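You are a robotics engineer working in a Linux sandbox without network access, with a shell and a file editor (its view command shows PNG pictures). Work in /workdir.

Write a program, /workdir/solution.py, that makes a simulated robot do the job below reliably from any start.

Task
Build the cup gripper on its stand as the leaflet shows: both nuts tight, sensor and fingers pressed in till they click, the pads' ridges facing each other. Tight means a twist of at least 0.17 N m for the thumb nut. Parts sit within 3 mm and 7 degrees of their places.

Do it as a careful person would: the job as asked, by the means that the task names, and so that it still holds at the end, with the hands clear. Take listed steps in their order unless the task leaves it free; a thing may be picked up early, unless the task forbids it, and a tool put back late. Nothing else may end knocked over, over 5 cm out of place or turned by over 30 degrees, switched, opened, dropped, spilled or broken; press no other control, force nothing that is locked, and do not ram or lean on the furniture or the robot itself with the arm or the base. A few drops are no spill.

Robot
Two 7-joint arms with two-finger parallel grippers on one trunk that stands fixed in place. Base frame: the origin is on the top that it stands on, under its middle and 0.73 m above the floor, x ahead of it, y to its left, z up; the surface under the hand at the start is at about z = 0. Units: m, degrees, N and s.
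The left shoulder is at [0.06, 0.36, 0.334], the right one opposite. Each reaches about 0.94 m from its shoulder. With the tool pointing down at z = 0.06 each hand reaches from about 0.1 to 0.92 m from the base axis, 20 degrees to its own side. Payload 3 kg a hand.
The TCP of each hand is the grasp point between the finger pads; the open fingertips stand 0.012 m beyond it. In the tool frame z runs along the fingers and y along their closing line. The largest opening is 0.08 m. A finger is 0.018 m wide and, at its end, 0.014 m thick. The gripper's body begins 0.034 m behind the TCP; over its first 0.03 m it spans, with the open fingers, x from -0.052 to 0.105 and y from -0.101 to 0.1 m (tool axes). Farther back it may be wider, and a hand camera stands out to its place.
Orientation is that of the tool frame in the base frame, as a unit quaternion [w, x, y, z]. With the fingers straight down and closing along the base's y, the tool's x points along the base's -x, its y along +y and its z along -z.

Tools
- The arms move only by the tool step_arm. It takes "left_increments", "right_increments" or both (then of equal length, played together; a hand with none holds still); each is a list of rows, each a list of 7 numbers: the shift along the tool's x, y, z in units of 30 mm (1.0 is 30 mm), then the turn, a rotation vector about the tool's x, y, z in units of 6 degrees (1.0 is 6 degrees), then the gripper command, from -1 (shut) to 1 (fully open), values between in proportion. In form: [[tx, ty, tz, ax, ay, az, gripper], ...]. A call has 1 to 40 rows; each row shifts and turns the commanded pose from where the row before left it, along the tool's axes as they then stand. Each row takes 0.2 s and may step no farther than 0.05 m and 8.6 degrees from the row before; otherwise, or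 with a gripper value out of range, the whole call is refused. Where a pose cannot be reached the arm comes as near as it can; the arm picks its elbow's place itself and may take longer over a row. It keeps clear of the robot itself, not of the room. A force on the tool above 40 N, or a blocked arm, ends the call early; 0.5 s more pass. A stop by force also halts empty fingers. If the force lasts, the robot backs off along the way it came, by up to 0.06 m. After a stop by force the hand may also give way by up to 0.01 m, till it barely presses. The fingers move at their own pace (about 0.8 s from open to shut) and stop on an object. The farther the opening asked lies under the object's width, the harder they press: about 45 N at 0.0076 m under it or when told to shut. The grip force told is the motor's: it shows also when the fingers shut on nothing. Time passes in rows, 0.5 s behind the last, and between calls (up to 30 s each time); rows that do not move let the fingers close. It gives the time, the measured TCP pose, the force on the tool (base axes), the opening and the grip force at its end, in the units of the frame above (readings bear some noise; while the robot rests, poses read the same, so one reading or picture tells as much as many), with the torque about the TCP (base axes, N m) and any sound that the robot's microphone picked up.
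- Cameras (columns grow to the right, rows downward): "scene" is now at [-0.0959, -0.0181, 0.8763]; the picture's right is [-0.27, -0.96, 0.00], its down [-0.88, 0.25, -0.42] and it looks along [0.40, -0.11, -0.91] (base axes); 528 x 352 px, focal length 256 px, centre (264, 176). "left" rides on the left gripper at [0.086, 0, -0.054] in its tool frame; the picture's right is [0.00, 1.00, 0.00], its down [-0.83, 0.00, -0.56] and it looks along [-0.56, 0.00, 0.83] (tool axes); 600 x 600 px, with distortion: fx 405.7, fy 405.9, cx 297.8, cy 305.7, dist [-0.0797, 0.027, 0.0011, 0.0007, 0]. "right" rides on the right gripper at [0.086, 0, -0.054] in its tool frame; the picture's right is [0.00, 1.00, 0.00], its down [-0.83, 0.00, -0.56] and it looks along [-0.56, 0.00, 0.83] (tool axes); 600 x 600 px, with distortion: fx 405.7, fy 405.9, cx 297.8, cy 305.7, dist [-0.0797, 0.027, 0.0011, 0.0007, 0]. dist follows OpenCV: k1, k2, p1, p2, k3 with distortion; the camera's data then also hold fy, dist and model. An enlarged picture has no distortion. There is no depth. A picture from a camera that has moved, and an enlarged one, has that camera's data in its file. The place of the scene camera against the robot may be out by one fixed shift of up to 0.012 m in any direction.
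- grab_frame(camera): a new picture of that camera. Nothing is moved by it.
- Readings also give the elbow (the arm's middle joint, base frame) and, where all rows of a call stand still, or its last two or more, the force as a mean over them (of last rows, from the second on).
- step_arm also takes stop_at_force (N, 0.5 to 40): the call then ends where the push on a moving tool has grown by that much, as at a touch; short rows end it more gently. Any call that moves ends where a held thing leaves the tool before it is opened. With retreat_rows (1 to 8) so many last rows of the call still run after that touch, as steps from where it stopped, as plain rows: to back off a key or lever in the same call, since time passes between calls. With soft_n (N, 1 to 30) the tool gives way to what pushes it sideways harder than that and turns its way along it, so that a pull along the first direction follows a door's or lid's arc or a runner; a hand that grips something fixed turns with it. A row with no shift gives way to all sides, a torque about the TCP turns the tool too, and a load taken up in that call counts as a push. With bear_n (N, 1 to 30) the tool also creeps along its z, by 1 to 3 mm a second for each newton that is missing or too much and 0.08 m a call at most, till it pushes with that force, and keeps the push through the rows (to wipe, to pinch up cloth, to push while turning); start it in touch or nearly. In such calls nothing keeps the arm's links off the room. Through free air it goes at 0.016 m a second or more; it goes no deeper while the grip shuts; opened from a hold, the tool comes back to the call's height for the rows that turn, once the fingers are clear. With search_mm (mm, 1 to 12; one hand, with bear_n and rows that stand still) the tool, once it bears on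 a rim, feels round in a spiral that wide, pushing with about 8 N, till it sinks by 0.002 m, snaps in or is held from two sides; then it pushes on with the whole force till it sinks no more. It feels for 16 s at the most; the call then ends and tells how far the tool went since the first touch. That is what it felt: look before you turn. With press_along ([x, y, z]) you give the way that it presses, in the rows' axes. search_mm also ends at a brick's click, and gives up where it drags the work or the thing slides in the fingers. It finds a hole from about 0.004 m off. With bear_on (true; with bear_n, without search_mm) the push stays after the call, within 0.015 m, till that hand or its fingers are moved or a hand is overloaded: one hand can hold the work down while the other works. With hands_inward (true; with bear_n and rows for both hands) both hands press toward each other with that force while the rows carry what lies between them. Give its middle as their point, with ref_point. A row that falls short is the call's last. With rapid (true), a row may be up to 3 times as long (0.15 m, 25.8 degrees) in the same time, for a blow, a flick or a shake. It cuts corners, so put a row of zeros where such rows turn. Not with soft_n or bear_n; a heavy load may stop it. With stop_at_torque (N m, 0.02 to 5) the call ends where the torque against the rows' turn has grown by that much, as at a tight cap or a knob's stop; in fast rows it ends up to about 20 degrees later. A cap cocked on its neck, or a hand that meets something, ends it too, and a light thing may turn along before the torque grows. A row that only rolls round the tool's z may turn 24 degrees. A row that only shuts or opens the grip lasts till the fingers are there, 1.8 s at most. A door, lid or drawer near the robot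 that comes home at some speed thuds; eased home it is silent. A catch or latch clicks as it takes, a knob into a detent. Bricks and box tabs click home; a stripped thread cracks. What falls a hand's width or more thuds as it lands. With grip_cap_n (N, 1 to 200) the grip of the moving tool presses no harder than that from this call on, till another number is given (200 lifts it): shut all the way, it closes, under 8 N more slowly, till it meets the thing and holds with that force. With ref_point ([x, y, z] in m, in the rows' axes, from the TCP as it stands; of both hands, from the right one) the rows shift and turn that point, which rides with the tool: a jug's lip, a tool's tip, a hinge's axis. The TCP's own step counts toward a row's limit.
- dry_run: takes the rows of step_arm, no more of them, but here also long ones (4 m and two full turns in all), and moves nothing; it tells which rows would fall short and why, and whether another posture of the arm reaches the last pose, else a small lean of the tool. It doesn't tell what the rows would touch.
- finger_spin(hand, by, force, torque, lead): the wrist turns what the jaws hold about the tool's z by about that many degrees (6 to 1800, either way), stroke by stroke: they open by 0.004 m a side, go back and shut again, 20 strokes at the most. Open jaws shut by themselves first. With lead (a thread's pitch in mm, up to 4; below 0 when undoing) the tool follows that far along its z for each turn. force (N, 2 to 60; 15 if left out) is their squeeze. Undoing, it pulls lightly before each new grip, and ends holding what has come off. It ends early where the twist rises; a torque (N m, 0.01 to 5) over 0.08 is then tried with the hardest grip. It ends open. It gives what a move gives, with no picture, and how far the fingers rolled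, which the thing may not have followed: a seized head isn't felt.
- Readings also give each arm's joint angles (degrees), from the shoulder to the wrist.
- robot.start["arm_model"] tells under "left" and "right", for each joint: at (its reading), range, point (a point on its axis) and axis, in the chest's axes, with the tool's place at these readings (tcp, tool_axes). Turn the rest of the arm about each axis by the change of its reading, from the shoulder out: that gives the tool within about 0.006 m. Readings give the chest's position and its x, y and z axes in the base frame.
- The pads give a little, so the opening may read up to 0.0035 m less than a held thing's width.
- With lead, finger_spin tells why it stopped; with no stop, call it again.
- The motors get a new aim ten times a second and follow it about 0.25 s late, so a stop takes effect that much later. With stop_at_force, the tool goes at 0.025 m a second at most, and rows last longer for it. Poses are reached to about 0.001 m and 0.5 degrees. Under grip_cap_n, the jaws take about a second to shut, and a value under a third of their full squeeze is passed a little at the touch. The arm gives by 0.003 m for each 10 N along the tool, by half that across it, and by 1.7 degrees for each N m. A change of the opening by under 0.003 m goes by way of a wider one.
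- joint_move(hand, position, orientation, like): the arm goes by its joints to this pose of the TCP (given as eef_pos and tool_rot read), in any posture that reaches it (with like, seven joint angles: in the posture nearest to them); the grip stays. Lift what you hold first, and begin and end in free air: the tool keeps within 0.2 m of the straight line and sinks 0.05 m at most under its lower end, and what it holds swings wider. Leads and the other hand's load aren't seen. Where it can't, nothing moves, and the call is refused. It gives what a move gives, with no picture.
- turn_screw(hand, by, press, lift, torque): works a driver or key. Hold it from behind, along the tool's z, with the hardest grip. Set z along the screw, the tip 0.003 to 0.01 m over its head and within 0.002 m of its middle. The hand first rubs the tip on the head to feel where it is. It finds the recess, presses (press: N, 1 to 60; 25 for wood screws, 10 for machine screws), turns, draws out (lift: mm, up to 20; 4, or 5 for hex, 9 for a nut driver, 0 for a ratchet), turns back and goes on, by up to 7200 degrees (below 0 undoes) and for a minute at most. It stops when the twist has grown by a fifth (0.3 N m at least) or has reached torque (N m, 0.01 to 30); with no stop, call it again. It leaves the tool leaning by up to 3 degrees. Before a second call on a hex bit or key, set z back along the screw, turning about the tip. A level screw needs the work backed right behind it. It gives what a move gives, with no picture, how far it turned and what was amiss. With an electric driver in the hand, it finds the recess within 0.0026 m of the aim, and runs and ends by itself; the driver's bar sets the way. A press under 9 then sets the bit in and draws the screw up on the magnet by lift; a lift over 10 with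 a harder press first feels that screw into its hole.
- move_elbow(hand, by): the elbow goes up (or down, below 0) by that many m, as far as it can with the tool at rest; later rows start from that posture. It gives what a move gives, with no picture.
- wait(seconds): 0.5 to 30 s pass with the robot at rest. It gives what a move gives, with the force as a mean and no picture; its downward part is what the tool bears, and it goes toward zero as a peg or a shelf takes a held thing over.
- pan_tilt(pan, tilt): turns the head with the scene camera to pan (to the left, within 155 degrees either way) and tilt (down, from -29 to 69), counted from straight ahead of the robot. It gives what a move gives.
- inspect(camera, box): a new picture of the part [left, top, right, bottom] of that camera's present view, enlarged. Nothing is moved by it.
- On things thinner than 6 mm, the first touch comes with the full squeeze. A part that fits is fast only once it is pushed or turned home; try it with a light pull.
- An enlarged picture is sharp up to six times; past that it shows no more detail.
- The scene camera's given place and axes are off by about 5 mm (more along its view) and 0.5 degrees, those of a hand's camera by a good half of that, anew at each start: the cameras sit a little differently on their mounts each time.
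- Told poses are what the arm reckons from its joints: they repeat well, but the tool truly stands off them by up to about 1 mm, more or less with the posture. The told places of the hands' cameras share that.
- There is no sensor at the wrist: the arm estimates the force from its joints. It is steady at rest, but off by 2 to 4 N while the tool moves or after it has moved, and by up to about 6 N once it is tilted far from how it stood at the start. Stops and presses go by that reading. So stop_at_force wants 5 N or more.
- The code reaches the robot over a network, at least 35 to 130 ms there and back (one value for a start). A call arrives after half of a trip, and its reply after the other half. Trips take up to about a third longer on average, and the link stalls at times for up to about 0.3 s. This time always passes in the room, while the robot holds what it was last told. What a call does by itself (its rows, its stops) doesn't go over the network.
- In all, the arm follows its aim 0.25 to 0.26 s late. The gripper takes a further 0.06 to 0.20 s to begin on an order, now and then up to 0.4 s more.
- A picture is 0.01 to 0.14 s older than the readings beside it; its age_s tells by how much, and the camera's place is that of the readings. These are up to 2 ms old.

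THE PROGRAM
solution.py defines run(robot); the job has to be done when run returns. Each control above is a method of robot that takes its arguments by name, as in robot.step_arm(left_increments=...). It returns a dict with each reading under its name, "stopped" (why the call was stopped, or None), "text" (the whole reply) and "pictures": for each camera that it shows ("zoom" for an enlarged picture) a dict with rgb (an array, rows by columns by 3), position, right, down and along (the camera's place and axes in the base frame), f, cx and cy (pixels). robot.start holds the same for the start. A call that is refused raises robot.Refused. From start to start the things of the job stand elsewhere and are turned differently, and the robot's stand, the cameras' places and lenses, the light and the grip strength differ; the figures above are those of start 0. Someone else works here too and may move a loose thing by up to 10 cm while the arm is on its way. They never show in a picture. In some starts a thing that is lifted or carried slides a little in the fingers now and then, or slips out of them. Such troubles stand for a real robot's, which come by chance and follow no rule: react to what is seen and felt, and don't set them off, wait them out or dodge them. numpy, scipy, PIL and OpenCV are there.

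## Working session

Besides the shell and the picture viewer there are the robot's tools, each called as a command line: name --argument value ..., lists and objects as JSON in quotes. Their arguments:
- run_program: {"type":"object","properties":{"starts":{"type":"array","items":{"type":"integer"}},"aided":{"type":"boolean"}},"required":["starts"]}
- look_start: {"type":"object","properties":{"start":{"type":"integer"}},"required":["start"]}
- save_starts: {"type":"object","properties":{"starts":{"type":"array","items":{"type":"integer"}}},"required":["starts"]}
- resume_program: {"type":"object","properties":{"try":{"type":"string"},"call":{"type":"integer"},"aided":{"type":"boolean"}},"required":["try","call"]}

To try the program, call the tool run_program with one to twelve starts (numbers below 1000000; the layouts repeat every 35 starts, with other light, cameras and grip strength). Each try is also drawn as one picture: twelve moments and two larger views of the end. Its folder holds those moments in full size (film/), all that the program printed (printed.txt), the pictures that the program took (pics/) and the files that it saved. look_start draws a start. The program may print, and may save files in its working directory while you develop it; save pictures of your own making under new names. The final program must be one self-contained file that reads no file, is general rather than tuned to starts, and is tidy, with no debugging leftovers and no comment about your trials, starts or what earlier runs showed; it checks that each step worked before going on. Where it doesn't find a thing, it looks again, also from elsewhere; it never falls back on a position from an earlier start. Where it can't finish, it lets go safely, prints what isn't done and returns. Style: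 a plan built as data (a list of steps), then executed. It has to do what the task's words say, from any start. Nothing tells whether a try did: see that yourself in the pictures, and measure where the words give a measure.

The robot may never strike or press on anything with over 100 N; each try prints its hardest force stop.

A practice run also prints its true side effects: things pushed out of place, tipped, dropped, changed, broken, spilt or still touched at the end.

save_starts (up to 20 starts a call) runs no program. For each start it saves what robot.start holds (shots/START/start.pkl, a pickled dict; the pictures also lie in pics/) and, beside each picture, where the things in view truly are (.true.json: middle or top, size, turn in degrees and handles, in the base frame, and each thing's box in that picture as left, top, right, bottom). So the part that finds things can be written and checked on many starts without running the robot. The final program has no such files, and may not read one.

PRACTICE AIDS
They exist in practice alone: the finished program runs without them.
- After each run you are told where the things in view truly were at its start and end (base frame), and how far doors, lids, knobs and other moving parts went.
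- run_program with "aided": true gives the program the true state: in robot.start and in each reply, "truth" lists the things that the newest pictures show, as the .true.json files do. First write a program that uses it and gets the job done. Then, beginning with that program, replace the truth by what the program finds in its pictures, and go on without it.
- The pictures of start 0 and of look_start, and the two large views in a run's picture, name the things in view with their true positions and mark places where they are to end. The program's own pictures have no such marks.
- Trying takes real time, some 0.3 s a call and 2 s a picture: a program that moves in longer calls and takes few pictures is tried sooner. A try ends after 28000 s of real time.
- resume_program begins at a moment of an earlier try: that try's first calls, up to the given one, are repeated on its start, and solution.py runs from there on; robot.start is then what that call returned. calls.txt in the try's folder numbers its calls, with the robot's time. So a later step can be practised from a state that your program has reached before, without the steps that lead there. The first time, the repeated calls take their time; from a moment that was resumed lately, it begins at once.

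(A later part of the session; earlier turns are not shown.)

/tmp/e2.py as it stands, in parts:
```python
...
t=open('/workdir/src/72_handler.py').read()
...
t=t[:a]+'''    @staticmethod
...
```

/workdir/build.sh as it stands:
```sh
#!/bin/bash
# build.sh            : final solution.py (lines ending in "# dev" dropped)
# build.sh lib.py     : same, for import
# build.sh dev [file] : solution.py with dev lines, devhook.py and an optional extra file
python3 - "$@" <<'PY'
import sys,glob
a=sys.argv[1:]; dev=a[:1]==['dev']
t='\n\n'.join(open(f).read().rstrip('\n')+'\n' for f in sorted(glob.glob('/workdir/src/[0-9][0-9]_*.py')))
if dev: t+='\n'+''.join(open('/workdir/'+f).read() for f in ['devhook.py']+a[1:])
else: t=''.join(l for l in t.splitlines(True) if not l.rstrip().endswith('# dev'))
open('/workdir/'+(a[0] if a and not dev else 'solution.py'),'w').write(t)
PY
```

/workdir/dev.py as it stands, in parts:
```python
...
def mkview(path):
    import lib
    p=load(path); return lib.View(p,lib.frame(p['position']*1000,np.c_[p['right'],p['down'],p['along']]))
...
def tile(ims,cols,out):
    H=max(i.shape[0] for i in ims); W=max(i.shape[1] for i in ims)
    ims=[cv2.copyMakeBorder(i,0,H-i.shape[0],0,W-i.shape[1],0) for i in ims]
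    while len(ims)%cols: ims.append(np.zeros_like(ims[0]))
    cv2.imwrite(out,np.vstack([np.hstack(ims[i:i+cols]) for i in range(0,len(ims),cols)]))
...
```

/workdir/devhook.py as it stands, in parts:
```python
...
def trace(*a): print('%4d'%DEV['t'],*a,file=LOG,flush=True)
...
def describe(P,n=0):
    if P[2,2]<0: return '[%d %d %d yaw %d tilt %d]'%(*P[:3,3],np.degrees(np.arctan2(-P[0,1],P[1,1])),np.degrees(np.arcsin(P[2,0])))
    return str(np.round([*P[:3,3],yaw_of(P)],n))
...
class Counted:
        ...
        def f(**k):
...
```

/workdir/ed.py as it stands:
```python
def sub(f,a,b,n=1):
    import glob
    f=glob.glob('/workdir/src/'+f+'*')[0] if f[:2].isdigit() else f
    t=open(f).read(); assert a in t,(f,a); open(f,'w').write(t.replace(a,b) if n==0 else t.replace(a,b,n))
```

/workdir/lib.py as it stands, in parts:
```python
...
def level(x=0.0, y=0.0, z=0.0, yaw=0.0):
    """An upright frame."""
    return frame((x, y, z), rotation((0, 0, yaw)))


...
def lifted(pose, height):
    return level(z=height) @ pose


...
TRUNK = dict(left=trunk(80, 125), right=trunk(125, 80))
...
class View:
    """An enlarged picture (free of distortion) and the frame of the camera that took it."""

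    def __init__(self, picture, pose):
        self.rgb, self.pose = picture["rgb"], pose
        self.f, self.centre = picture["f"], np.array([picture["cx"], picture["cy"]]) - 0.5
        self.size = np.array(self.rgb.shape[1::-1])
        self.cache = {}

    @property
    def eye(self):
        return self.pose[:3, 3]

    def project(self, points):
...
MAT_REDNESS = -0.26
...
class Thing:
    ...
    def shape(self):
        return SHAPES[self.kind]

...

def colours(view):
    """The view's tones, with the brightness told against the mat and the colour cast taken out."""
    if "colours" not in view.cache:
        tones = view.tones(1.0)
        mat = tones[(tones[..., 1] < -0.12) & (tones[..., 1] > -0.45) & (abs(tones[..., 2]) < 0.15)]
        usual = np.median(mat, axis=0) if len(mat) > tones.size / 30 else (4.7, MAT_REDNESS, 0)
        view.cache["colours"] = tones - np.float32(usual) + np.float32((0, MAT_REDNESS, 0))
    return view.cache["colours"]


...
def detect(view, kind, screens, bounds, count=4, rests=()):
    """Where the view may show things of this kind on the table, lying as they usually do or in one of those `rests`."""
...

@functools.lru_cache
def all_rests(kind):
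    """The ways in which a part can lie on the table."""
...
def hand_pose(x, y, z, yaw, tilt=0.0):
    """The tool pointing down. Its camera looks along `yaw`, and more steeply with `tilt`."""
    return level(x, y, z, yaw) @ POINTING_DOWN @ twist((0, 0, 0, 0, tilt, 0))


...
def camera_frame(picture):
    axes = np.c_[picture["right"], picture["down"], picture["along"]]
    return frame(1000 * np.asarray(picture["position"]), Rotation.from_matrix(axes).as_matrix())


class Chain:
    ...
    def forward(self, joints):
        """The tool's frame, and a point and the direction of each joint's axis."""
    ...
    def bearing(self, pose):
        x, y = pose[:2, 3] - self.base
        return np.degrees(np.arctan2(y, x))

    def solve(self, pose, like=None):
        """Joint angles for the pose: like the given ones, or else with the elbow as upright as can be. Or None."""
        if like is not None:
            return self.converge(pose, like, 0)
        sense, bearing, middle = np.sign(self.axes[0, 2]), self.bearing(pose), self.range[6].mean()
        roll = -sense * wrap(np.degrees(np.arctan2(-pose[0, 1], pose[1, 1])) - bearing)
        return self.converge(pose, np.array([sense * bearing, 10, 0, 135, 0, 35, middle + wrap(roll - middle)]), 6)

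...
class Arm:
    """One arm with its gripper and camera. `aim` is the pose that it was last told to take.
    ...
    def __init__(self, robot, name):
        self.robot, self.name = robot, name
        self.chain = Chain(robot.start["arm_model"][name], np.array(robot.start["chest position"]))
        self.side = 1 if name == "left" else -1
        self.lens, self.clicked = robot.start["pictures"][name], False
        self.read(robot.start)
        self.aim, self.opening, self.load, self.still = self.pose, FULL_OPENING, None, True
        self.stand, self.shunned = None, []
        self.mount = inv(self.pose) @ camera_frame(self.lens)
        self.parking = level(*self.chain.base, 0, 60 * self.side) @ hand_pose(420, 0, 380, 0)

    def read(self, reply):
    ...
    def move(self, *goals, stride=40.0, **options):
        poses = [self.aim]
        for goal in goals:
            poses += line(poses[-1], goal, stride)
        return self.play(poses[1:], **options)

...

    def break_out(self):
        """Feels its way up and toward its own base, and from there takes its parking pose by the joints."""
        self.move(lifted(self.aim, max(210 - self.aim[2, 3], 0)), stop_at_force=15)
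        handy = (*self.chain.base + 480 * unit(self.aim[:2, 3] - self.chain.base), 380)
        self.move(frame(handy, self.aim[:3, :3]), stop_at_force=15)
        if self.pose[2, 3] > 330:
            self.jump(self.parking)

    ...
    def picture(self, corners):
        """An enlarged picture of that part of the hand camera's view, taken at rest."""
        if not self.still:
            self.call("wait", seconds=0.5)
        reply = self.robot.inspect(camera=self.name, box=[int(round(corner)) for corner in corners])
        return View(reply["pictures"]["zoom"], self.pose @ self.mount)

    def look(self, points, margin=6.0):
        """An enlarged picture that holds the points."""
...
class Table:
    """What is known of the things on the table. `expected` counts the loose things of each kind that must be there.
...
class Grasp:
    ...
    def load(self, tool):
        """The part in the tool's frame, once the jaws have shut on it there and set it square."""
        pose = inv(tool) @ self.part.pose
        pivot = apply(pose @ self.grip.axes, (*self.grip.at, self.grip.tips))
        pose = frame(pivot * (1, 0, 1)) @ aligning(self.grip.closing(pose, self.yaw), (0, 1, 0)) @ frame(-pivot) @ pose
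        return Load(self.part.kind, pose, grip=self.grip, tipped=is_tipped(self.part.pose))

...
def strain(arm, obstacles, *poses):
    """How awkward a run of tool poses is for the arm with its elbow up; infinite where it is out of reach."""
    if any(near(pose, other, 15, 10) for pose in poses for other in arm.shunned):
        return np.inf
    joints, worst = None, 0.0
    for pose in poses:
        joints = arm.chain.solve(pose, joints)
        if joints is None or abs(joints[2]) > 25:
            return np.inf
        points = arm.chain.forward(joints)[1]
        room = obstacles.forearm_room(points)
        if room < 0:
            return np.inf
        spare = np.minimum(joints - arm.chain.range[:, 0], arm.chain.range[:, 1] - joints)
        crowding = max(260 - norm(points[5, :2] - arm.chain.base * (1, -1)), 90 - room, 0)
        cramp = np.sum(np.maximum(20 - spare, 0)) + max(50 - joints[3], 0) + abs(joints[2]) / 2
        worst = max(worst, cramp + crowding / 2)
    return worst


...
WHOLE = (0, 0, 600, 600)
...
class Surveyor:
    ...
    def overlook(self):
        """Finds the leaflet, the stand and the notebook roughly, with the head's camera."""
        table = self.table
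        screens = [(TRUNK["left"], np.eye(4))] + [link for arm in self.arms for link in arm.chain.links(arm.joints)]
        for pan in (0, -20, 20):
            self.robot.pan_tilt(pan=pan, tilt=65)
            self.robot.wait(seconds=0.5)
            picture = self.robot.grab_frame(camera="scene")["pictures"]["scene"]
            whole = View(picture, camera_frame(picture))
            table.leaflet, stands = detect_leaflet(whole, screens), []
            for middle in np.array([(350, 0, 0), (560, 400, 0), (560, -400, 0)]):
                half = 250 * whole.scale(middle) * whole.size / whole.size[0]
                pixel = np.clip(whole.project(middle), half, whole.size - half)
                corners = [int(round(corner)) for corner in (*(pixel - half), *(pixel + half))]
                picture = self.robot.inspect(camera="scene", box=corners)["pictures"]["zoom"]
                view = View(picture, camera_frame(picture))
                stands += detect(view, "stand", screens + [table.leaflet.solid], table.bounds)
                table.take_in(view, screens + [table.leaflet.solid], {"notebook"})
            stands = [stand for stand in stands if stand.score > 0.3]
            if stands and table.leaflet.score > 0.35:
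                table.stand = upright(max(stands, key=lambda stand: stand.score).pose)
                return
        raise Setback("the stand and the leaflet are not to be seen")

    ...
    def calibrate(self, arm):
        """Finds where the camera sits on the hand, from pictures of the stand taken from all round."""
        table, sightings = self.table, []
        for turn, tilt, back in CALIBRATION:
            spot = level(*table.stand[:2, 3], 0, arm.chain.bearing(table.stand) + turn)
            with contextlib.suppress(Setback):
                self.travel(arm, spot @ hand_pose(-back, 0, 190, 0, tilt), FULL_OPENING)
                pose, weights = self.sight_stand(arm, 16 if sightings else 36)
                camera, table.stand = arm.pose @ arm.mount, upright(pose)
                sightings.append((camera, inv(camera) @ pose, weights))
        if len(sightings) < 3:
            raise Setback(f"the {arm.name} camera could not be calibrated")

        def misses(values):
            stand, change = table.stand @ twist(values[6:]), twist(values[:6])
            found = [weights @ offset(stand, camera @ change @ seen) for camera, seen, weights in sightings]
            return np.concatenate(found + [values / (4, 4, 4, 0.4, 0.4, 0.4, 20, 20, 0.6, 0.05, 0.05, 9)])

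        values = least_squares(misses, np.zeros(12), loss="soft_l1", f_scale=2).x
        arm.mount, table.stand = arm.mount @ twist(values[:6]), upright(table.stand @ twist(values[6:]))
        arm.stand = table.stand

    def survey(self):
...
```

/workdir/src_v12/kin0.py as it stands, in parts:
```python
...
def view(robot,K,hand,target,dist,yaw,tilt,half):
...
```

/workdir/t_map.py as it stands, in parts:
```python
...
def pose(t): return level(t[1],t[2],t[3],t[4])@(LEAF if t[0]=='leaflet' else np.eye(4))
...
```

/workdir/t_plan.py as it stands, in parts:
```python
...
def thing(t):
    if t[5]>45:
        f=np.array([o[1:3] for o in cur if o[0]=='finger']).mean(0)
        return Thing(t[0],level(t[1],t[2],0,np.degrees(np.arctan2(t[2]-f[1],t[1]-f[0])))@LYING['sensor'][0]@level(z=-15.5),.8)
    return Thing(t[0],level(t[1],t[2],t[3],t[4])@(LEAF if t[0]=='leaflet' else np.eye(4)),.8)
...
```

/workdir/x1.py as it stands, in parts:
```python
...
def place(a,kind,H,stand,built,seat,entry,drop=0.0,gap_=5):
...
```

```bash
cd /workdir && export OMP_NUM_THREADS=1 && cat > e15.py <<'EOF'
from ed import sub
sub('30','''    """An enlarged picture (free of distortion) and the frame of the camera that took it."""

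    def __init__(self, picture, pose):
        self.rgb, self.pose = picture["rgb"], pose
''','''    """An enlarged picture (free of distortion), and the frame and the colour cast of the camera that took it."""

    def __init__(self, picture, pose, cast=(0, 0)):
        self.rgb, self.pose, self.cast = picture["rgb"], pose, cast
''')
sub('35','''def colours(view):
    """The view's tones, with the brightness told against the mat and the colour cast taken out."""
    if "colours" not in view.cache:
        tones = view.tones(1.0)
''','''def colour_cast(view):
    """How far a camera shifts redness and blueness, from a view in which the mat is the greenest large thing."""
    chroma = view.tones(1.0)[..., 1:].reshape(-1, 2)
    plain = chroma[abs(chroma[:, 1] - np.median(chroma[:, 1])) < 0.2]
    return np.median(plain[plain[:, 0] < np.percentile(plain[:, 0], 15) + 0.1], axis=0) - (MAT_REDNESS, 0)


def colours(view):
    """The view's tones, with the brightness told against the mat and the colour cast taken out."""
    if "colours" not in view.cache:
        tones = view.tones(1.0) - np.float32((0, *view.cast))
''')
sub('40','''        self.stand, self.shunned = None, []
''','''        self.stand, self.shunned, self.cast = None, [], (0, 0)
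''')
sub('40','''self.pose @ self.mount)

    def look(''','''self.pose @ self.mount, self.cast)

    def look(''')
sub('70','''                view = View(picture, camera_frame(picture))
                stands +=''','''                view = View(picture, camera_frame(picture))
                view.cast = colour_cast(view)
                stands +=''')
sub('70','''        table, sightings = self.table, []
        for turn''','''        table, sightings, casts = self.table, [], []
        for turn''')
sub('70','''                sightings.append((camera, inv(camera) @ pose, weights))
''','''                sightings.append((camera, inv(camera) @ pose, weights))
                casts.append(colour_cast(arm.picture(WHOLE)))
''')
sub('70','''        arm.stand = table.stand
''','''        arm.stand, arm.cast = table.stand, np.median(casts, axis=0)
        trace("cast", arm.name, arm.cast, np.array(casts).T.tolist())  # dev
''')
sub('70','''"""Finds where the camera sits on the hand, from pictures of the stand taken from all round."""''','''"""Finds where the camera sits on the hand, and its colour cast, from pictures of the stand from all round."""''')
sub('60','''    """How awkward a run of tool poses is for the arm with its elbow up; infinite where it is out of reach."""
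''','''    """How awkward a run of tool poses is for the arm with its elbow up; infinite where it is out of reach.

    A wrist that is all but straight and turned aside may flip over, so such poses count as out of reach."""
''')
sub('60','''        if joints is None or abs(joints[2]) > 25:
            return np.inf
''','''        if joints is None or abs(joints[2]) > 25 or joints[5] < 18 and abs(joints[4]) > 35:
            return np.inf
''')
sub('60','''max(50 - joints[3], 0) + abs(joints[2]) / 2
''','''max(50 - joints[3], 18 - joints[5], 0) + abs(joints[2]) / 2
''')
sub('40','''    def break_out(self):
        """Feels its way up and toward its own base, and from there takes its parking pose by the joints."""
        self.move(lifted(self.aim, max(210 - self.aim[2, 3], 0)), stop_at_force=15)
''','''    def steer(self, wanted):
        """Leads the tool the way that it would go if the joints went to those angles, but high above the table."""
        for _ in range(12):
            way, slip = wanted - self.joints, inv(self.chain.forward(self.joints)[0]) @ self.aim
            if abs(way[4:]).max() < 12:
                return
            shares = np.linspace(0, min(30 / abs(way).max(), 1), 7)[1:]
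            poses = [self.chain.forward(self.joints + share * way)[0] @ slip for share in shares]
            self.move(*(lifted(pose, max(230 - pose[2, 3], 0)) for pose in poses), stop_at_force=15)
            trace("  steer", self.joints, describe(self.pose))  # dev

    def break_out(self):
        """Feels its way up, rights a flipped wrist, and takes its parking pose by the joints from a handy place."""
        self.move(lifted(self.aim, max(210 - self.aim[2, 3], 0)), stop_at_force=15)
        if self.joints[5] < 0 and abs(self.joints[4]) > 60:
            self.steer(np.r_[self.joints[:5], 35, self.joints[6]])
            self.steer(self.chain.solve(level(*self.chain.base, 0, self.chain.bearing(self.aim)) @ HANDY))
''')
sub('40','''        self.parking = level(*self.chain.base, 0, 60 * self.side) @ hand_pose(420, 0, 380, 0)
''','''        self.parking = level(*self.chain.base, 0, 60 * self.side) @ HANDY
''')
sub('40','''@functools.lru_cache
def jaws(''','''HANDY = hand_pose(420, 0, 380, 0)


@functools.lru_cache
def jaws(''')
EOF
python e15.py && ./build.sh lib.py && cat > t547.py <<'EOF'
import dev,lib,numpy as np,json,glob,cv2
from lib import *
R='runs/040_start547/pics/'
for n in (8,14,20):
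    screens=[(TRUNK['left'],np.eye(4))]
    for k in (1,2,3):
        v=dev.mkview(R+'%03d_zoom.png'%(n+k)); v.cast=colour_cast(v)
        print(v.cast,[(t.pose[:3,3],round(t.score,2)) for kind in ('stand','notebook') for t in detect(v,kind,screens,Table([]).bounds)])
for d in sorted(glob.glob('runs/040_start5*')):
    fs=[f for f in sorted(glob.glob(d+'/pics/*_zoom.json'),key=lambda f:int(f.split('/')[-1].split('_')[0]))]
    print(d[-3:],'head',*[colour_cast(dev.mkview(f[:-5]+'.png')) for f in fs[:3]],'start',*[colour_cast(dev.mkview(d+'/pics/000_%s.png'%c)) for c in ('left','right')])
    print('   ',*[colour_cast(dev.mkview(f[:-5]+'.png')) for f in fs[3:] if json.load(open(f))['f']<480][:9])
EOF
python t547.py; cat > x_probe.py <<'EOF'
def run(robot):
    import pickle,types
    s0=pickle.load(open('/workdir/shots/26/start.pkl','rb'))
    now=robot.wait(seconds=0.5)
    class R:
        start=s0; Refused=robot.Refused
        def __getattr__(self,k): return getattr(robot,k)
    arm=Arm(R(),'left'); arm.read(now); arm.aim=arm.pose; arm.opening=0
    arm.break_out(); trace('>',arm.joints,describe(arm.pose),arm.width)
EOF
./build.sh dev x_probe.py
```

```text
[ 0.18 -0.12] [(array([355.44,  66.01,  -0.14]), np.float64(0.8))]
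[ 0.17 -0.12] [(array([607.7 , 516.77,   0.01]), np.float64(0.09)), (array([707.23, 538.45,   0.01]), np.float64(0.04)), (array([382.62, 252.5 ,  -0.  ]), np.float64(0.09)), (array([659.29, 535.38,  -0.02]), np.float64(0.55)), (array([581.21, 518.88,  -0.02]), np.float64(0.15)), (array([724.23, 549.07,  -0.04]), np.float64(0.18))]
[ 0.15 -0.09] [(array([ 672.96, -594.3 ,    0.01]), np.float64(0.02)), (array([ 627.34, -590.89,   -0.  ]), np.float64(0.02)), (array([ 539.41, -595.17,   -0.02]), np.float64(0.06))]
[ 0.19 -0.12] [(array([359.35,  63.83,  -0.05]), np.float64(0.78))]
[ 0.17 -0.12] [(array([611.48, 517.34,   0.  ]), np.float64(0.1)), (array([707.23, 535.23,   0.  ]), np.float64(0.06)), (array([375.81, 253.3 ,  -0.01]), np.float64(0.1)), (array([664.38, 533.95,  -0.03]), np.float64(0.45)), (array([593.59, 518.89,  -0.03]), np.float64(0.15)), (array([720.95, 545.95,  -0.05]), np.float64(0.18))]
[ 0.15 -0.09] [(array([ 617.6 , -617.73,   -0.  ]), np.float64(0.02)), (array([ 569.52, -615.77,    0.01]), np.float64(0.04)), (array([ 503.33, -599.58,    0.01]), np.float64(0.07))]
[ 0.19 -0.12] [(array([350.46,  66.91,  -0.13]), np.float64(0.75))]
[ 0.17 -0.12] [(array([601.88, 517.54,   0.02]), np.float64(0.08)), (array([658.6 , 530.49,   0.01]), np.float64(0.04)), (array([648.79, 534.55,  -0.02]), np.float64(0.45))]
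[ 0.15 -0.09] [(array([ 720.85, -555.59,   -0.02]), np.float64(0.02)), (array([ 606.66, -196.81,    0.  ]), np.float64(0.09)), (array([ 516.85, -587.44,   -0.01]), np.float64(0.05))]
526 head [ 0.01 -0.02] [-0.   -0.02] [-0.02  0.  ] start [-0.01 -0.01] [-0.03  0.05]
    [-0.03  0.03] [ 0.01 -0.01] [ 0.01 -0.01] [-0.02  0.03] [-0.02  0.04] [-0.02  0.04] [-0.02  0.04] [0.02 0.02] [0.01 0.02]
528 head [ 0.07 -0.05] [ 0.06 -0.04] [ 0.04 -0.02] start [-0.02  0.02] [-0.02  0.04]
    [0.   0.03] [-0.03  0.03] [0.02 0.03] [0.01 0.03] [0.01 0.05] [-0.04  0.04] [-0.02  0.04] [-0.02  0.04] [-0.03  0.04]
530 head [-0.01 -0.  ] [-0.02 -0.01] [-0.04  0.02] start [ 0.1  -0.05] [-0.07  0.05]
    [-0.04  0.03] [-0.04  0.04] [ 0.1  -0.04] [-0.04  0.04] [-0.04  0.04] [-0.07  0.03] [-0.06  0.02] [ 0.11 -0.04] [-0.05  0.04]
533 head [-0.02  0.01] [-0.04  0.01] [-0.05  0.03] start [ 0.   -0.01] [-0.02  0.04]
    [0.01 0.02] [0.01 0.02] [0.01 0.03] [0.03 0.02] [-0.01  0.  ] [-0.01  0.  ] [-0.01  0.  ] [-0.01  0.  ] [-0.01  0.  ]
534 head [-0.02 -0.02] [-0.04 -0.02] [-0.05  0.  ] start [-0.03 -0.01] [-0.01 -0.01]
    [ 0.01 -0.02] [-0.02  0.01] [-0.02  0.01] [ 0.01 -0.02] [ 0.01 -0.02] [ 0.01 -0.02] [ 0.01 -0.02] [ 0.03 -0.02] [ 0.03 -0.03]
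535 head [-0.01 -0.01] [-0.02 -0.  ] [-0.04  0.02] start [-0.01 -0.  ] [-0.  0.]
    [-0.01  0.  ] [-0.02  0.01] [-0.03  0.01] [0.01 0.01] [0.02 0.  ] [-0.01  0.  ] [0. 0.] [-0.  0.] [-0.  0.]
542 head [-0.03 -0.02] [-0.04 -0.02] [-0.06 -0.01] start [ 0.03 -0.05] [ 0.03 -0.03]
    [ 0.06 -0.05] [ 0.06 -0.05] [ 0.03 -0.04] [ 0.04 -0.05] [ 0.04 -0.05] [ 0.04 -0.04] [ 0.05 -0.04] [ 0.06 -0.04] [ 0.06 -0.04]
547 head [ 0.18 -0.12] [ 0.17 -0.12] [ 0.15 -0.09] start [ 0.02 -0.02] [ 0.02 -0.02]
   
548 head [ 0.04 -0.01] [ 0.03 -0.  ] [0.   0.02] start [ 0.08 -0.04] [0.03 0.02]
    [0.06 0.  ] [0.07 0.01] [ 0.06 -0.01] [0.07 0.  ] [0.07 0.  ] [0.07 0.  ] [0.06 0.  ] [ 0.08 -0.  ] [ 0.08 -0.  ]
551 head [ 0.   -0.01] [-0.02 -0.  ] [-0.04  0.01] start [ 0.23 -0.  ] [-0.02  0.03]
    [0.01 0.01] [0.01 0.01] [0.02 0.01] [0.02 0.01] [0.04 0.01] [0.04 0.01] [0.03 0.01] [0.04 0.  ] [0.02 0.01]
553 head [ 0.01 -0.01] [ 0.   -0.02] [-0.02  0.01] start [0. 0.] [-0.  0.]
    [ 0.01 -0.01] [ 0.02 -0.02] [ 0.03 -0.01] [ 0.03 -0.02] [-0.01  0.01] [0.   0.01] [0.01 0.01] [-0.02  0.01] [-0.02  0.01]
558 head [ 0.02 -0.01] [ 0.02 -0.02] [-0.02  0.01] start [ 0.02 -0.  ] [-0.01  0.01]
    [0.02 0.  ] [-0.01  0.01] [0.01 0.  ] [-0.    0.01] [0.04 0.01] [ 0.04 -0.01] [0.04 0.  ] [0.03 0.01] [0.03 0.01]
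```

resume_program --try "040_start551" --call 743

```text
start 551: the program ran to its end; ended at 1014 s after 12 calls; force stops 0; side effects: grip nut is still touched; picture: runs/043_start551/film.png
truly, at the start (base frame, m): adapter disc middle [0.396, 0.393, 0.006], turned -136.0 degrees; light ring middle [0.453, 0.269, 0.005], turned 164.0 degrees; motor block middle [0.2, 0.236, 0.024], turned 55.0 degrees; rail housing middle [0.355, 0.167, 0.009], turned -105.0 degrees; cover plate middle [0.045, 0.097, 0.005], turned -25.0 degrees; toothed slide middle [0.362, -0.105, 0.011], turned -16.0 degrees; cup pad middle [0.197, -0.349, 0.017], turned -27.0 degrees; toothed slide middle [0.194, -0.033, 0.011], turned -83.0 degrees; end stop middle [0.53, 0.314, 0.011], turned 116.0 degrees; cup pad middle [0.405, 0.027, 0.017], turned 23.0 degrees; gripper finger middle [0.346, -0.192, 0.048], turned -80.0 degrees; gripper finger middle [0.368, -0.314, 0.048], turned -80.0 degrees; cup sensor middle [0.489, -0.246, 0.016], turned -133.0 degrees; leaflet middle [0.627, 0.017, 0.133], turned -94.0 degrees
truly, at the end (base frame, m): adapter disc middle [0.31, 0.0, 0.034], turned 90.0 degrees; motor block middle [0.31, 0.0, 0.074], turned 90.0 degrees; rail housing middle [0.31, 0.001, 0.089], turned -90.0 degrees; cover plate middle [0.31, 0.0, 0.103], turned 90.0 degrees; toothed slide middle [0.31, 0.016, 0.099], turned 91.0 degrees; end stop middle [0.31, 0.073, 0.099], turned -89.0 degrees; cup pad middle [0.197, -0.349, 0.017], turned -27.0 degrees; toothed slide middle [0.31, -0.015, 0.099], turned -89.0 degrees; cup pad middle [0.405, 0.027, 0.017], turned 23.0 degrees; thumb nut middle [0.31, 0.02, 0.116], turned 75.0 degrees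; gripper finger middle [0.346, -0.192, 0.048], turned -80.0 degrees; thumb nut middle [0.191, -0.098, 0.372], turned -93.0 degrees; gripper finger middle [0.368, -0.314, 0.048], turned -80.0 degrees; parts holder middle [0.357, -0.253, 0.012], turned -80.0 degrees
```

```bash
cd /workdir; grep -v "# err" runs/043_start551/log.txt | cut -c1-220 | head -60
```

```text
   0   steer [ -64.    16.9  133.   147.2  144.9   -5.1 -141.8] [240 -23 230 yaw -65 tilt -38]
   0   steer [ -70.1   13.1  137.3  147.3  151.1   26.6 -147. ] [235 -116 275 yaw -76 tilt -60]
   0   steer [ -63.3    3.2  130.8  145.7  121.    37.1 -115.9] [209 -138 236 yaw -89 tilt -50]
   0   steer [-61.2   2.3 130.1 143.7  89.3  39.4 -87.2] [179 -136 230 yaw -94 tilt -36]
   0   steer [-61.    4.6 130.6 142.9  59.4  42.  -59.8] [163 -118 230 yaw -90 tilt -20]
   0   steer [-62.6   6.1 131.9 141.6  35.6  47.8 -37.2] [162 -94 229 yaw -83 tilt -6]
   0   steer [-63.7   6.4 133.  139.6  19.7  55.7 -21.9] [168 -69 229 yaw -77 tilt 5]
   0   steer [-64.    5.6 133.5 137.4   9.5  63.  -11.3] [178 -47 229 yaw -74 tilt 14]
   0 > [-64.    5.3 134.2 114.    8.9  85.8  -6.8] [194 -100 380 yaw -74 tilt 14] 22.1
```

```bash
cd /workdir && export OMP_NUM_THREADS=1; python t_tidy.py 1; (timeout 330 python t_plan.py 26 0 5 15 27 > tp_a.txt 2>&1 &) ; (timeout 330 python t_plan.py 28 33 6 14 3 > tp_b.txt 2>&1 &) ; python - <<'EOF'
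import glob,cv2,numpy as np,dev
ims=[]
for s in (526,528,530,533,534,535,542,548,553,558):
    fs=sorted(glob.glob('runs/040_start%d/pics/*_zoom.png'%s),key=lambda f:int(f.split('/')[-1].split('_')[0]))
    im=cv2.imread(fs[-1]); im=(255*(im/255.)**.75).astype('u1'); h=im.shape[0]; im=im[int(h*.15):int(h*.85)]; im=cv2.resize(im,(600,420),interpolation=cv2.INTER_AREA); cv2.putText(im,str(s),(5,22),0,.8,(0,255,255),2); ims.append(im)
dev.tile(ims,3,'v/m.png')
EOF
```

```text
unused top run
unused attr stray 997
unused local limbs eye
unused local limbs spacing
2714 lines; >120: 0 max 120
```

View /workdir/v/m.png

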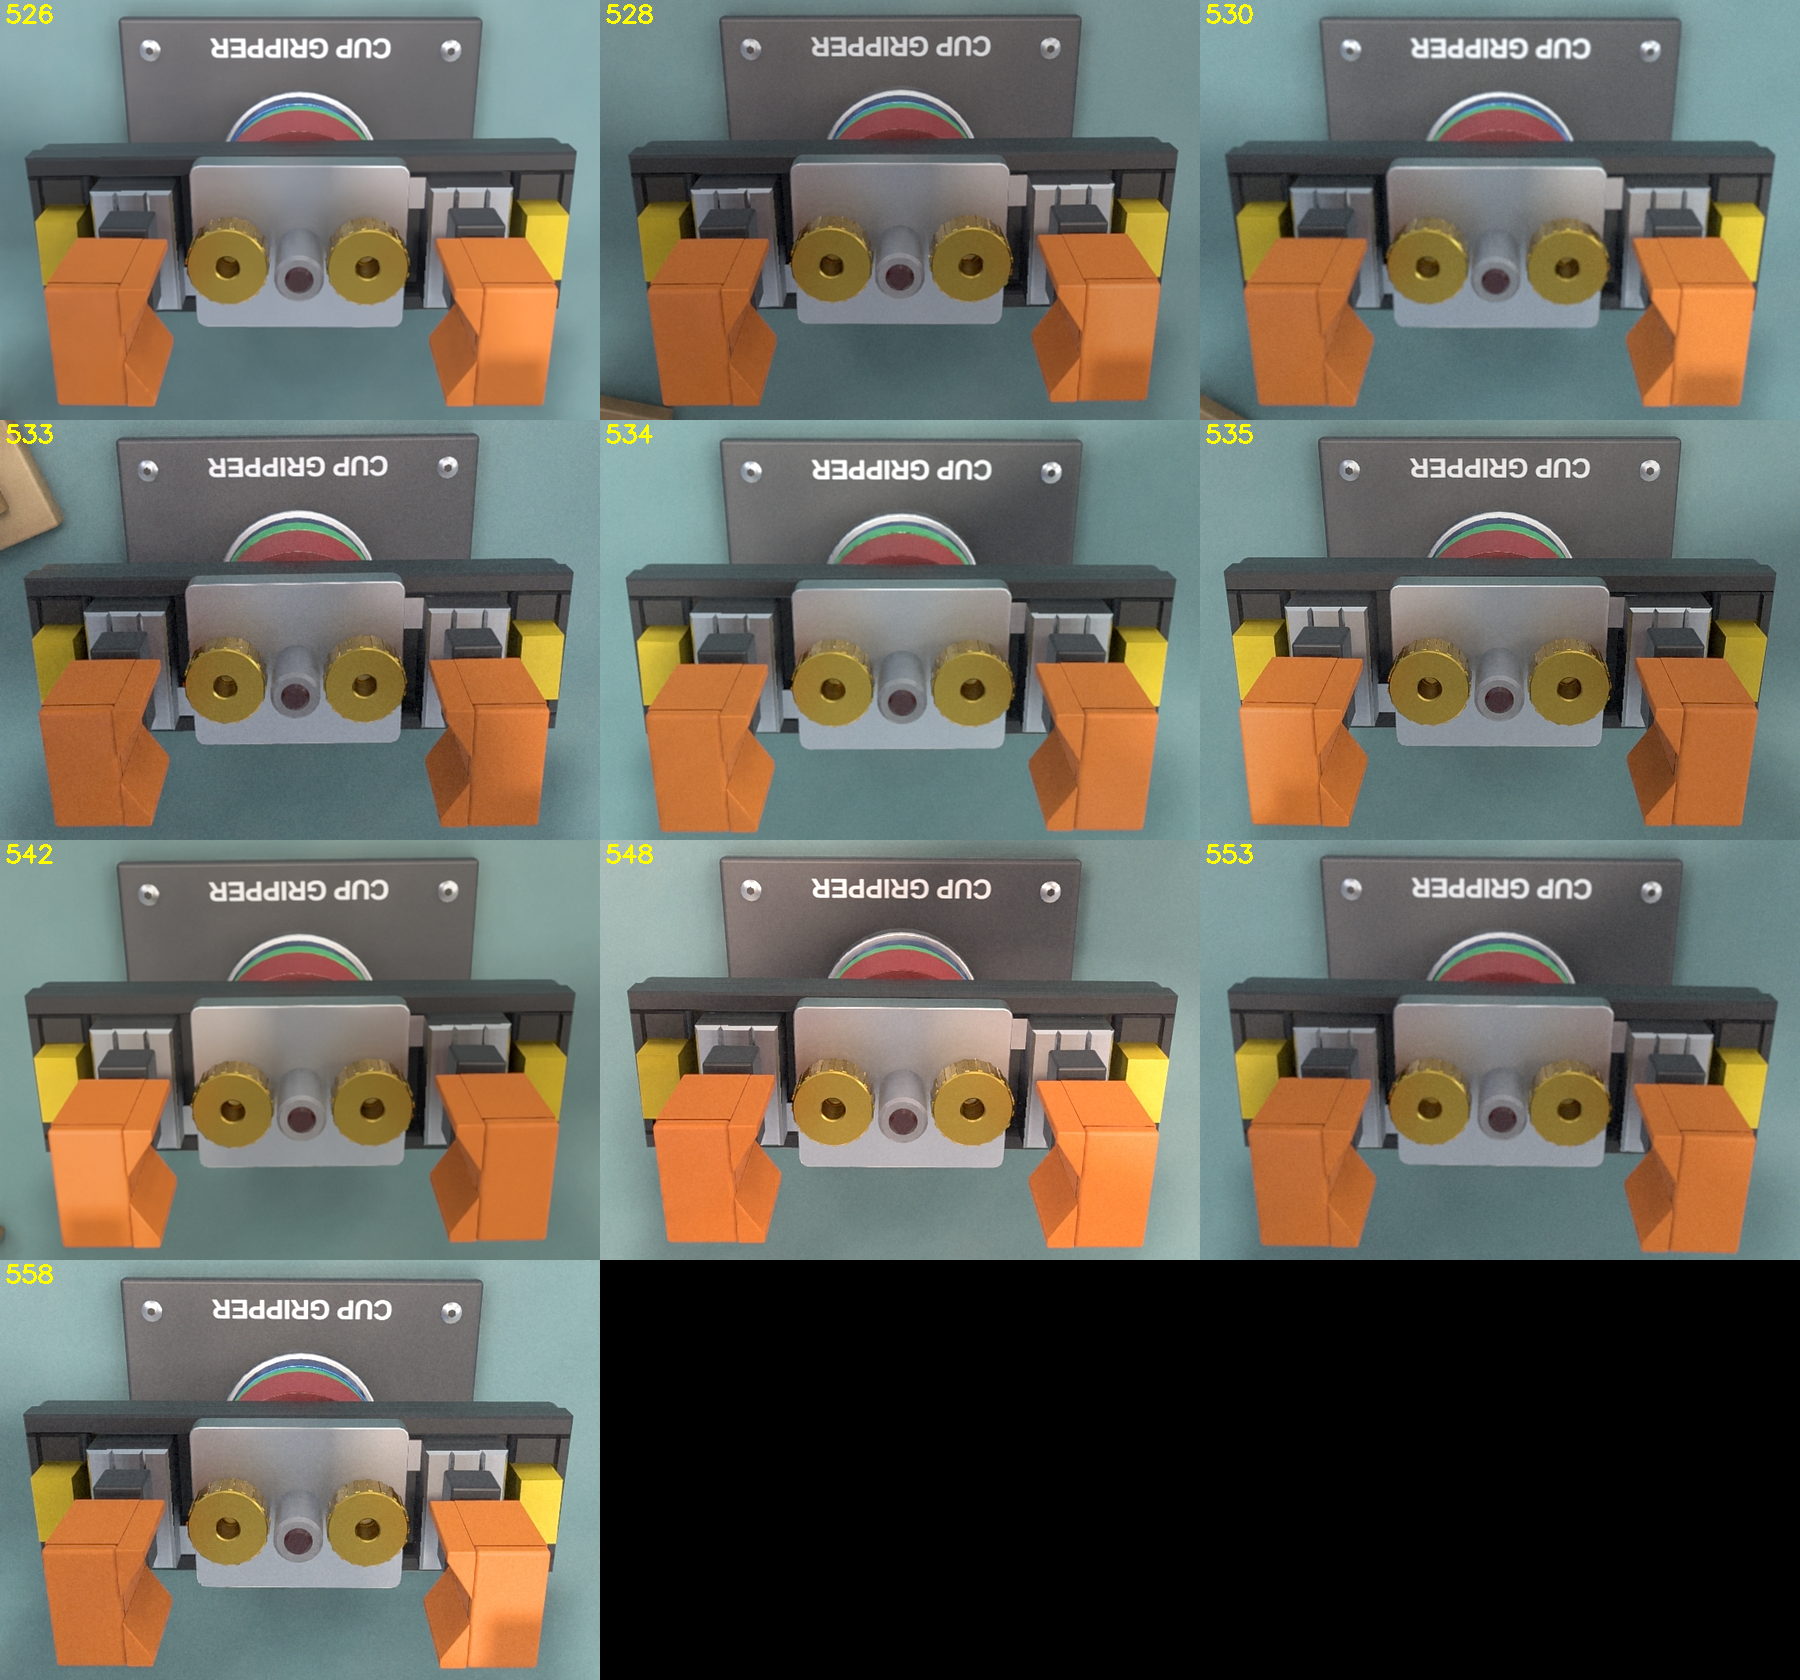

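```bash
cd /workdir && sleep 100; cut -c1-400 tp_a.txt | tail -40; cut -c1-400 tp_b.txt | tail -40
```

```text
26 41s PUT slide(394,-114)l t0 s0->(470,120) z1.0 | PUT slide(198,-66)l t0 s0->(350,210) z1.0 | stop(105,236)l t56 s0 | PUT stop(105,236)l t56 s0->(290,240) z1.0 | cover(45,97)r t45 s15 | PUT cover(45,97)r t45 s15->(290,210) z1.0 | pad(199,-350)r t45 s0 | PUT pad(199,-350)r t45 s0->(500,-300) z1.0
0 68s slide(258,-245)r t56 s0 | PUT slide(258,-245)r t56 s0->(260,30) z1.0 | sensor(239,-469)r t36 s0 | pad(73,-479)r t56 s0 | PUT pad(73,-479)r t56 s0->(320,60) z1.0
28 42s PUT sensor(349,74)r t0 s0->(530,60) z1.0
33 37s PUT nut(360,51)r t0 s0->(500,0) z1.0 | PUT slide(556,-73)l t12 s0->(530,-90) z1.0
6 28s PUT pinion(341,151)r t0 s0->(290,240) z1.0 | stop(233,461)l t45 s0 | PUT stop(233,461)l t45 s0->(290,240) z1.0 | nut(115,-233)r t45 s0 | PUT nut(115,-233)r t45 s0->(290,-210) z1.0 | pad(175,-275)l t45 s0 | PUT pad(175,-275)l t45 s0->(290,-240) z1.0
```

```bash
cd /workdir && for i in $(seq 40); do pgrep -f t_plan.py >/dev/null || break; sleep 4; done; cut -c1-420 tp_a.txt | tail -3; cut -c1-420 tp_b.txt | tail -2; grep -c -i -E "fail|error|no way" tp_a.txt tp_b.txt; ./build.sh && cp -r src src_v13 && cp solution.py v/solution_v13.py && grep -n -E "# dev|trace\(|show\(|DEV|checkpoint|fail_fast|open\(" solution.py | head; OMP_NUM_THREADS=1 python -c "import solution; print(len(solution.PLAN))"; diff v/solution_v12.py solution.py
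```

```text
5 45s PUT nut(427,106)r t12 s0->(560,-150) z1.0
15 51s PUT pinion(378,254)r t0 s0->(350,-120) z1.0 | disc(130,219)r t45 s0 | PUT disc(130,219)r t45 s0->(230,-60) z1.0 | PUT slide(128,3)r t0 s0->(200,0) z1.0
27 18s PUT stop(527,280)l t12 s0->(470,330) z1.0 | PUT cover(486,159)r t12 s0->(290,-60) z1.0
14 34s PUT nut(343,-33)r t0 s0->(410,-150) z1.0 | PUT rail(261,59)r t0 s0->(290,240) z1.0 | PUT cover(502,160)l t0 s0->(470,240) z1.0 | pad(99,-200)r t45 s0 | PUT pad(99,-200)r t45 s0->(290,-180) z1.0
3 29s PUT rail(251,87)r t0 s0->(350,-240) z1.0
tp_a.txt:0
tp_b.txt:0
17
399c399
<     """An enlarged picture (free of distortion) and the frame of the camera that took it."""
---
>     """An enlarged picture (free of distortion), and the frame and the colour cast of the camera that took it."""
401,402c401,402
<     def __init__(self, picture, pose):
<         self.rgb, self.pose = picture["rgb"], pose
---
>     def __init__(self, picture, pose, cast=(0, 0)):
>         self.rgb, self.pose, self.cast = picture["rgb"], pose, cast
627a628,634
> def colour_cast(view):
>     """How far a camera shifts redness and blueness, from a view in which the mat is the greenest large thing."""
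>     chroma = view.tones(1.0)[..., 1:].reshape(-1, 2)
>     plain = chroma[abs(chroma[:, 1] - np.median(chroma[:, 1])) < 0.2]
>     return np.median(plain[plain[:, 0] < np.percentile(plain[:, 0], 15) + 0.1], axis=0) - (MAT_REDNESS, 0)
> 
> 
631c638
<         tones = view.tones(1.0)
---
>         tones = view.tones(1.0) - np.float32((0, *view.cast))
1001a1009,1011
> HANDY = hand_pose(420, 0, 380, 0)
> 
> 
1114c1124
<         self.stand, self.shunned = None, []
---
>         self.stand, self.shunned, self.cast = None, [], (0, 0)
1116c1126
<         self.parking = level(*self.chain.base, 0, 60 * self.side) @ hand_pose(420, 0, 380, 0)
---
>         self.parking = level(*self.chain.base, 0, 60 * self.side) @ HANDY
1235a1246,1255
>     def steer(self, wanted):
>         """Leads the tool the way that it would go if the joints went to those angles, but high above the table."""
>         for _ in range(12):
>             way, slip = wanted - self.joints, inv(self.chain.forward(self.joints)[0]) @ self.aim
>             if abs(way[4:]).max() < 12:
>                 return
>             shares = np.linspace(0, min(30 / abs(way).max(), 1), 7)[1:]
>             poses = [self.chain.forward(self.joints + share * way)[0] @ slip for share in shares]
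>             self.move(*(lifted(pose, max(230 - pose[2, 3], 0)) for pose in poses), stop_at_force=15)
> 
1237c1257
<         """Feels its way up and toward its own base, and from there takes its parking pose by the joints."""
---
>         """Feels its way up, rights a flipped wrist, and takes its parking pose by the joints from a handy place."""
1238a1259,1261
>         if self.joints[5] < 0 and abs(self.joints[4]) > 60:
>             self.steer(np.r_[self.joints[:5], 35, self.joints[6]])
>             self.steer(self.chain.solve(level(*self.chain.base, 0, self.chain.bearing(self.aim)) @ HANDY))
1254c1277
<         return View(reply["pictures"]["zoom"], self.pose @ self.mount)
---
>         return View(reply["pictures"]["zoom"], self.pose @ self.mount, self.cast)
1620c1643,1645
<     """How awkward a run of tool poses is for the arm with its elbow up; infinite where it is out of reach."""
---
>     """How awkward a run of tool poses is for the arm with its elbow up; infinite where it is out of reach.
> 
>     A wrist that is all but straight and turned aside may flip over, so such poses count as out of reach."""
1626c1651
<         if joints is None or abs(joints[2]) > 25:
---
>         if joints is None or abs(joints[2]) > 25 or joints[5] < 18 and abs(joints[4]) > 35:
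1634c1659
<         cramp = np.sum(np.maximum(20 - spare, 0)) + max(50 - joints[3], 0) + abs(joints[2]) / 2
---
>         cramp = np.sum(np.maximum(20 - spare, 0)) + max(50 - joints[3], 18 - joints[5], 0) + abs(joints[2]) / 2
1912a1938
>                 view.cast = colour_cast(view)
1936,1937c1962,1963
<         """Finds where the camera sits on the hand, from pictures of the stand taken from all round."""
<         table, sightings = self.table, []
---
>         """Finds where the camera sits on the hand, and its colour cast, from pictures of the stand from all round."""
>         table, sightings, casts = self.table, [], []
1944a1971
>                 casts.append(colour_cast(arm.picture(WHOLE)))
1955c1982
<         arm.stand = table.stand
---
>         arm.stand, arm.cast = table.stand, np.median(casts, axis=0)
```

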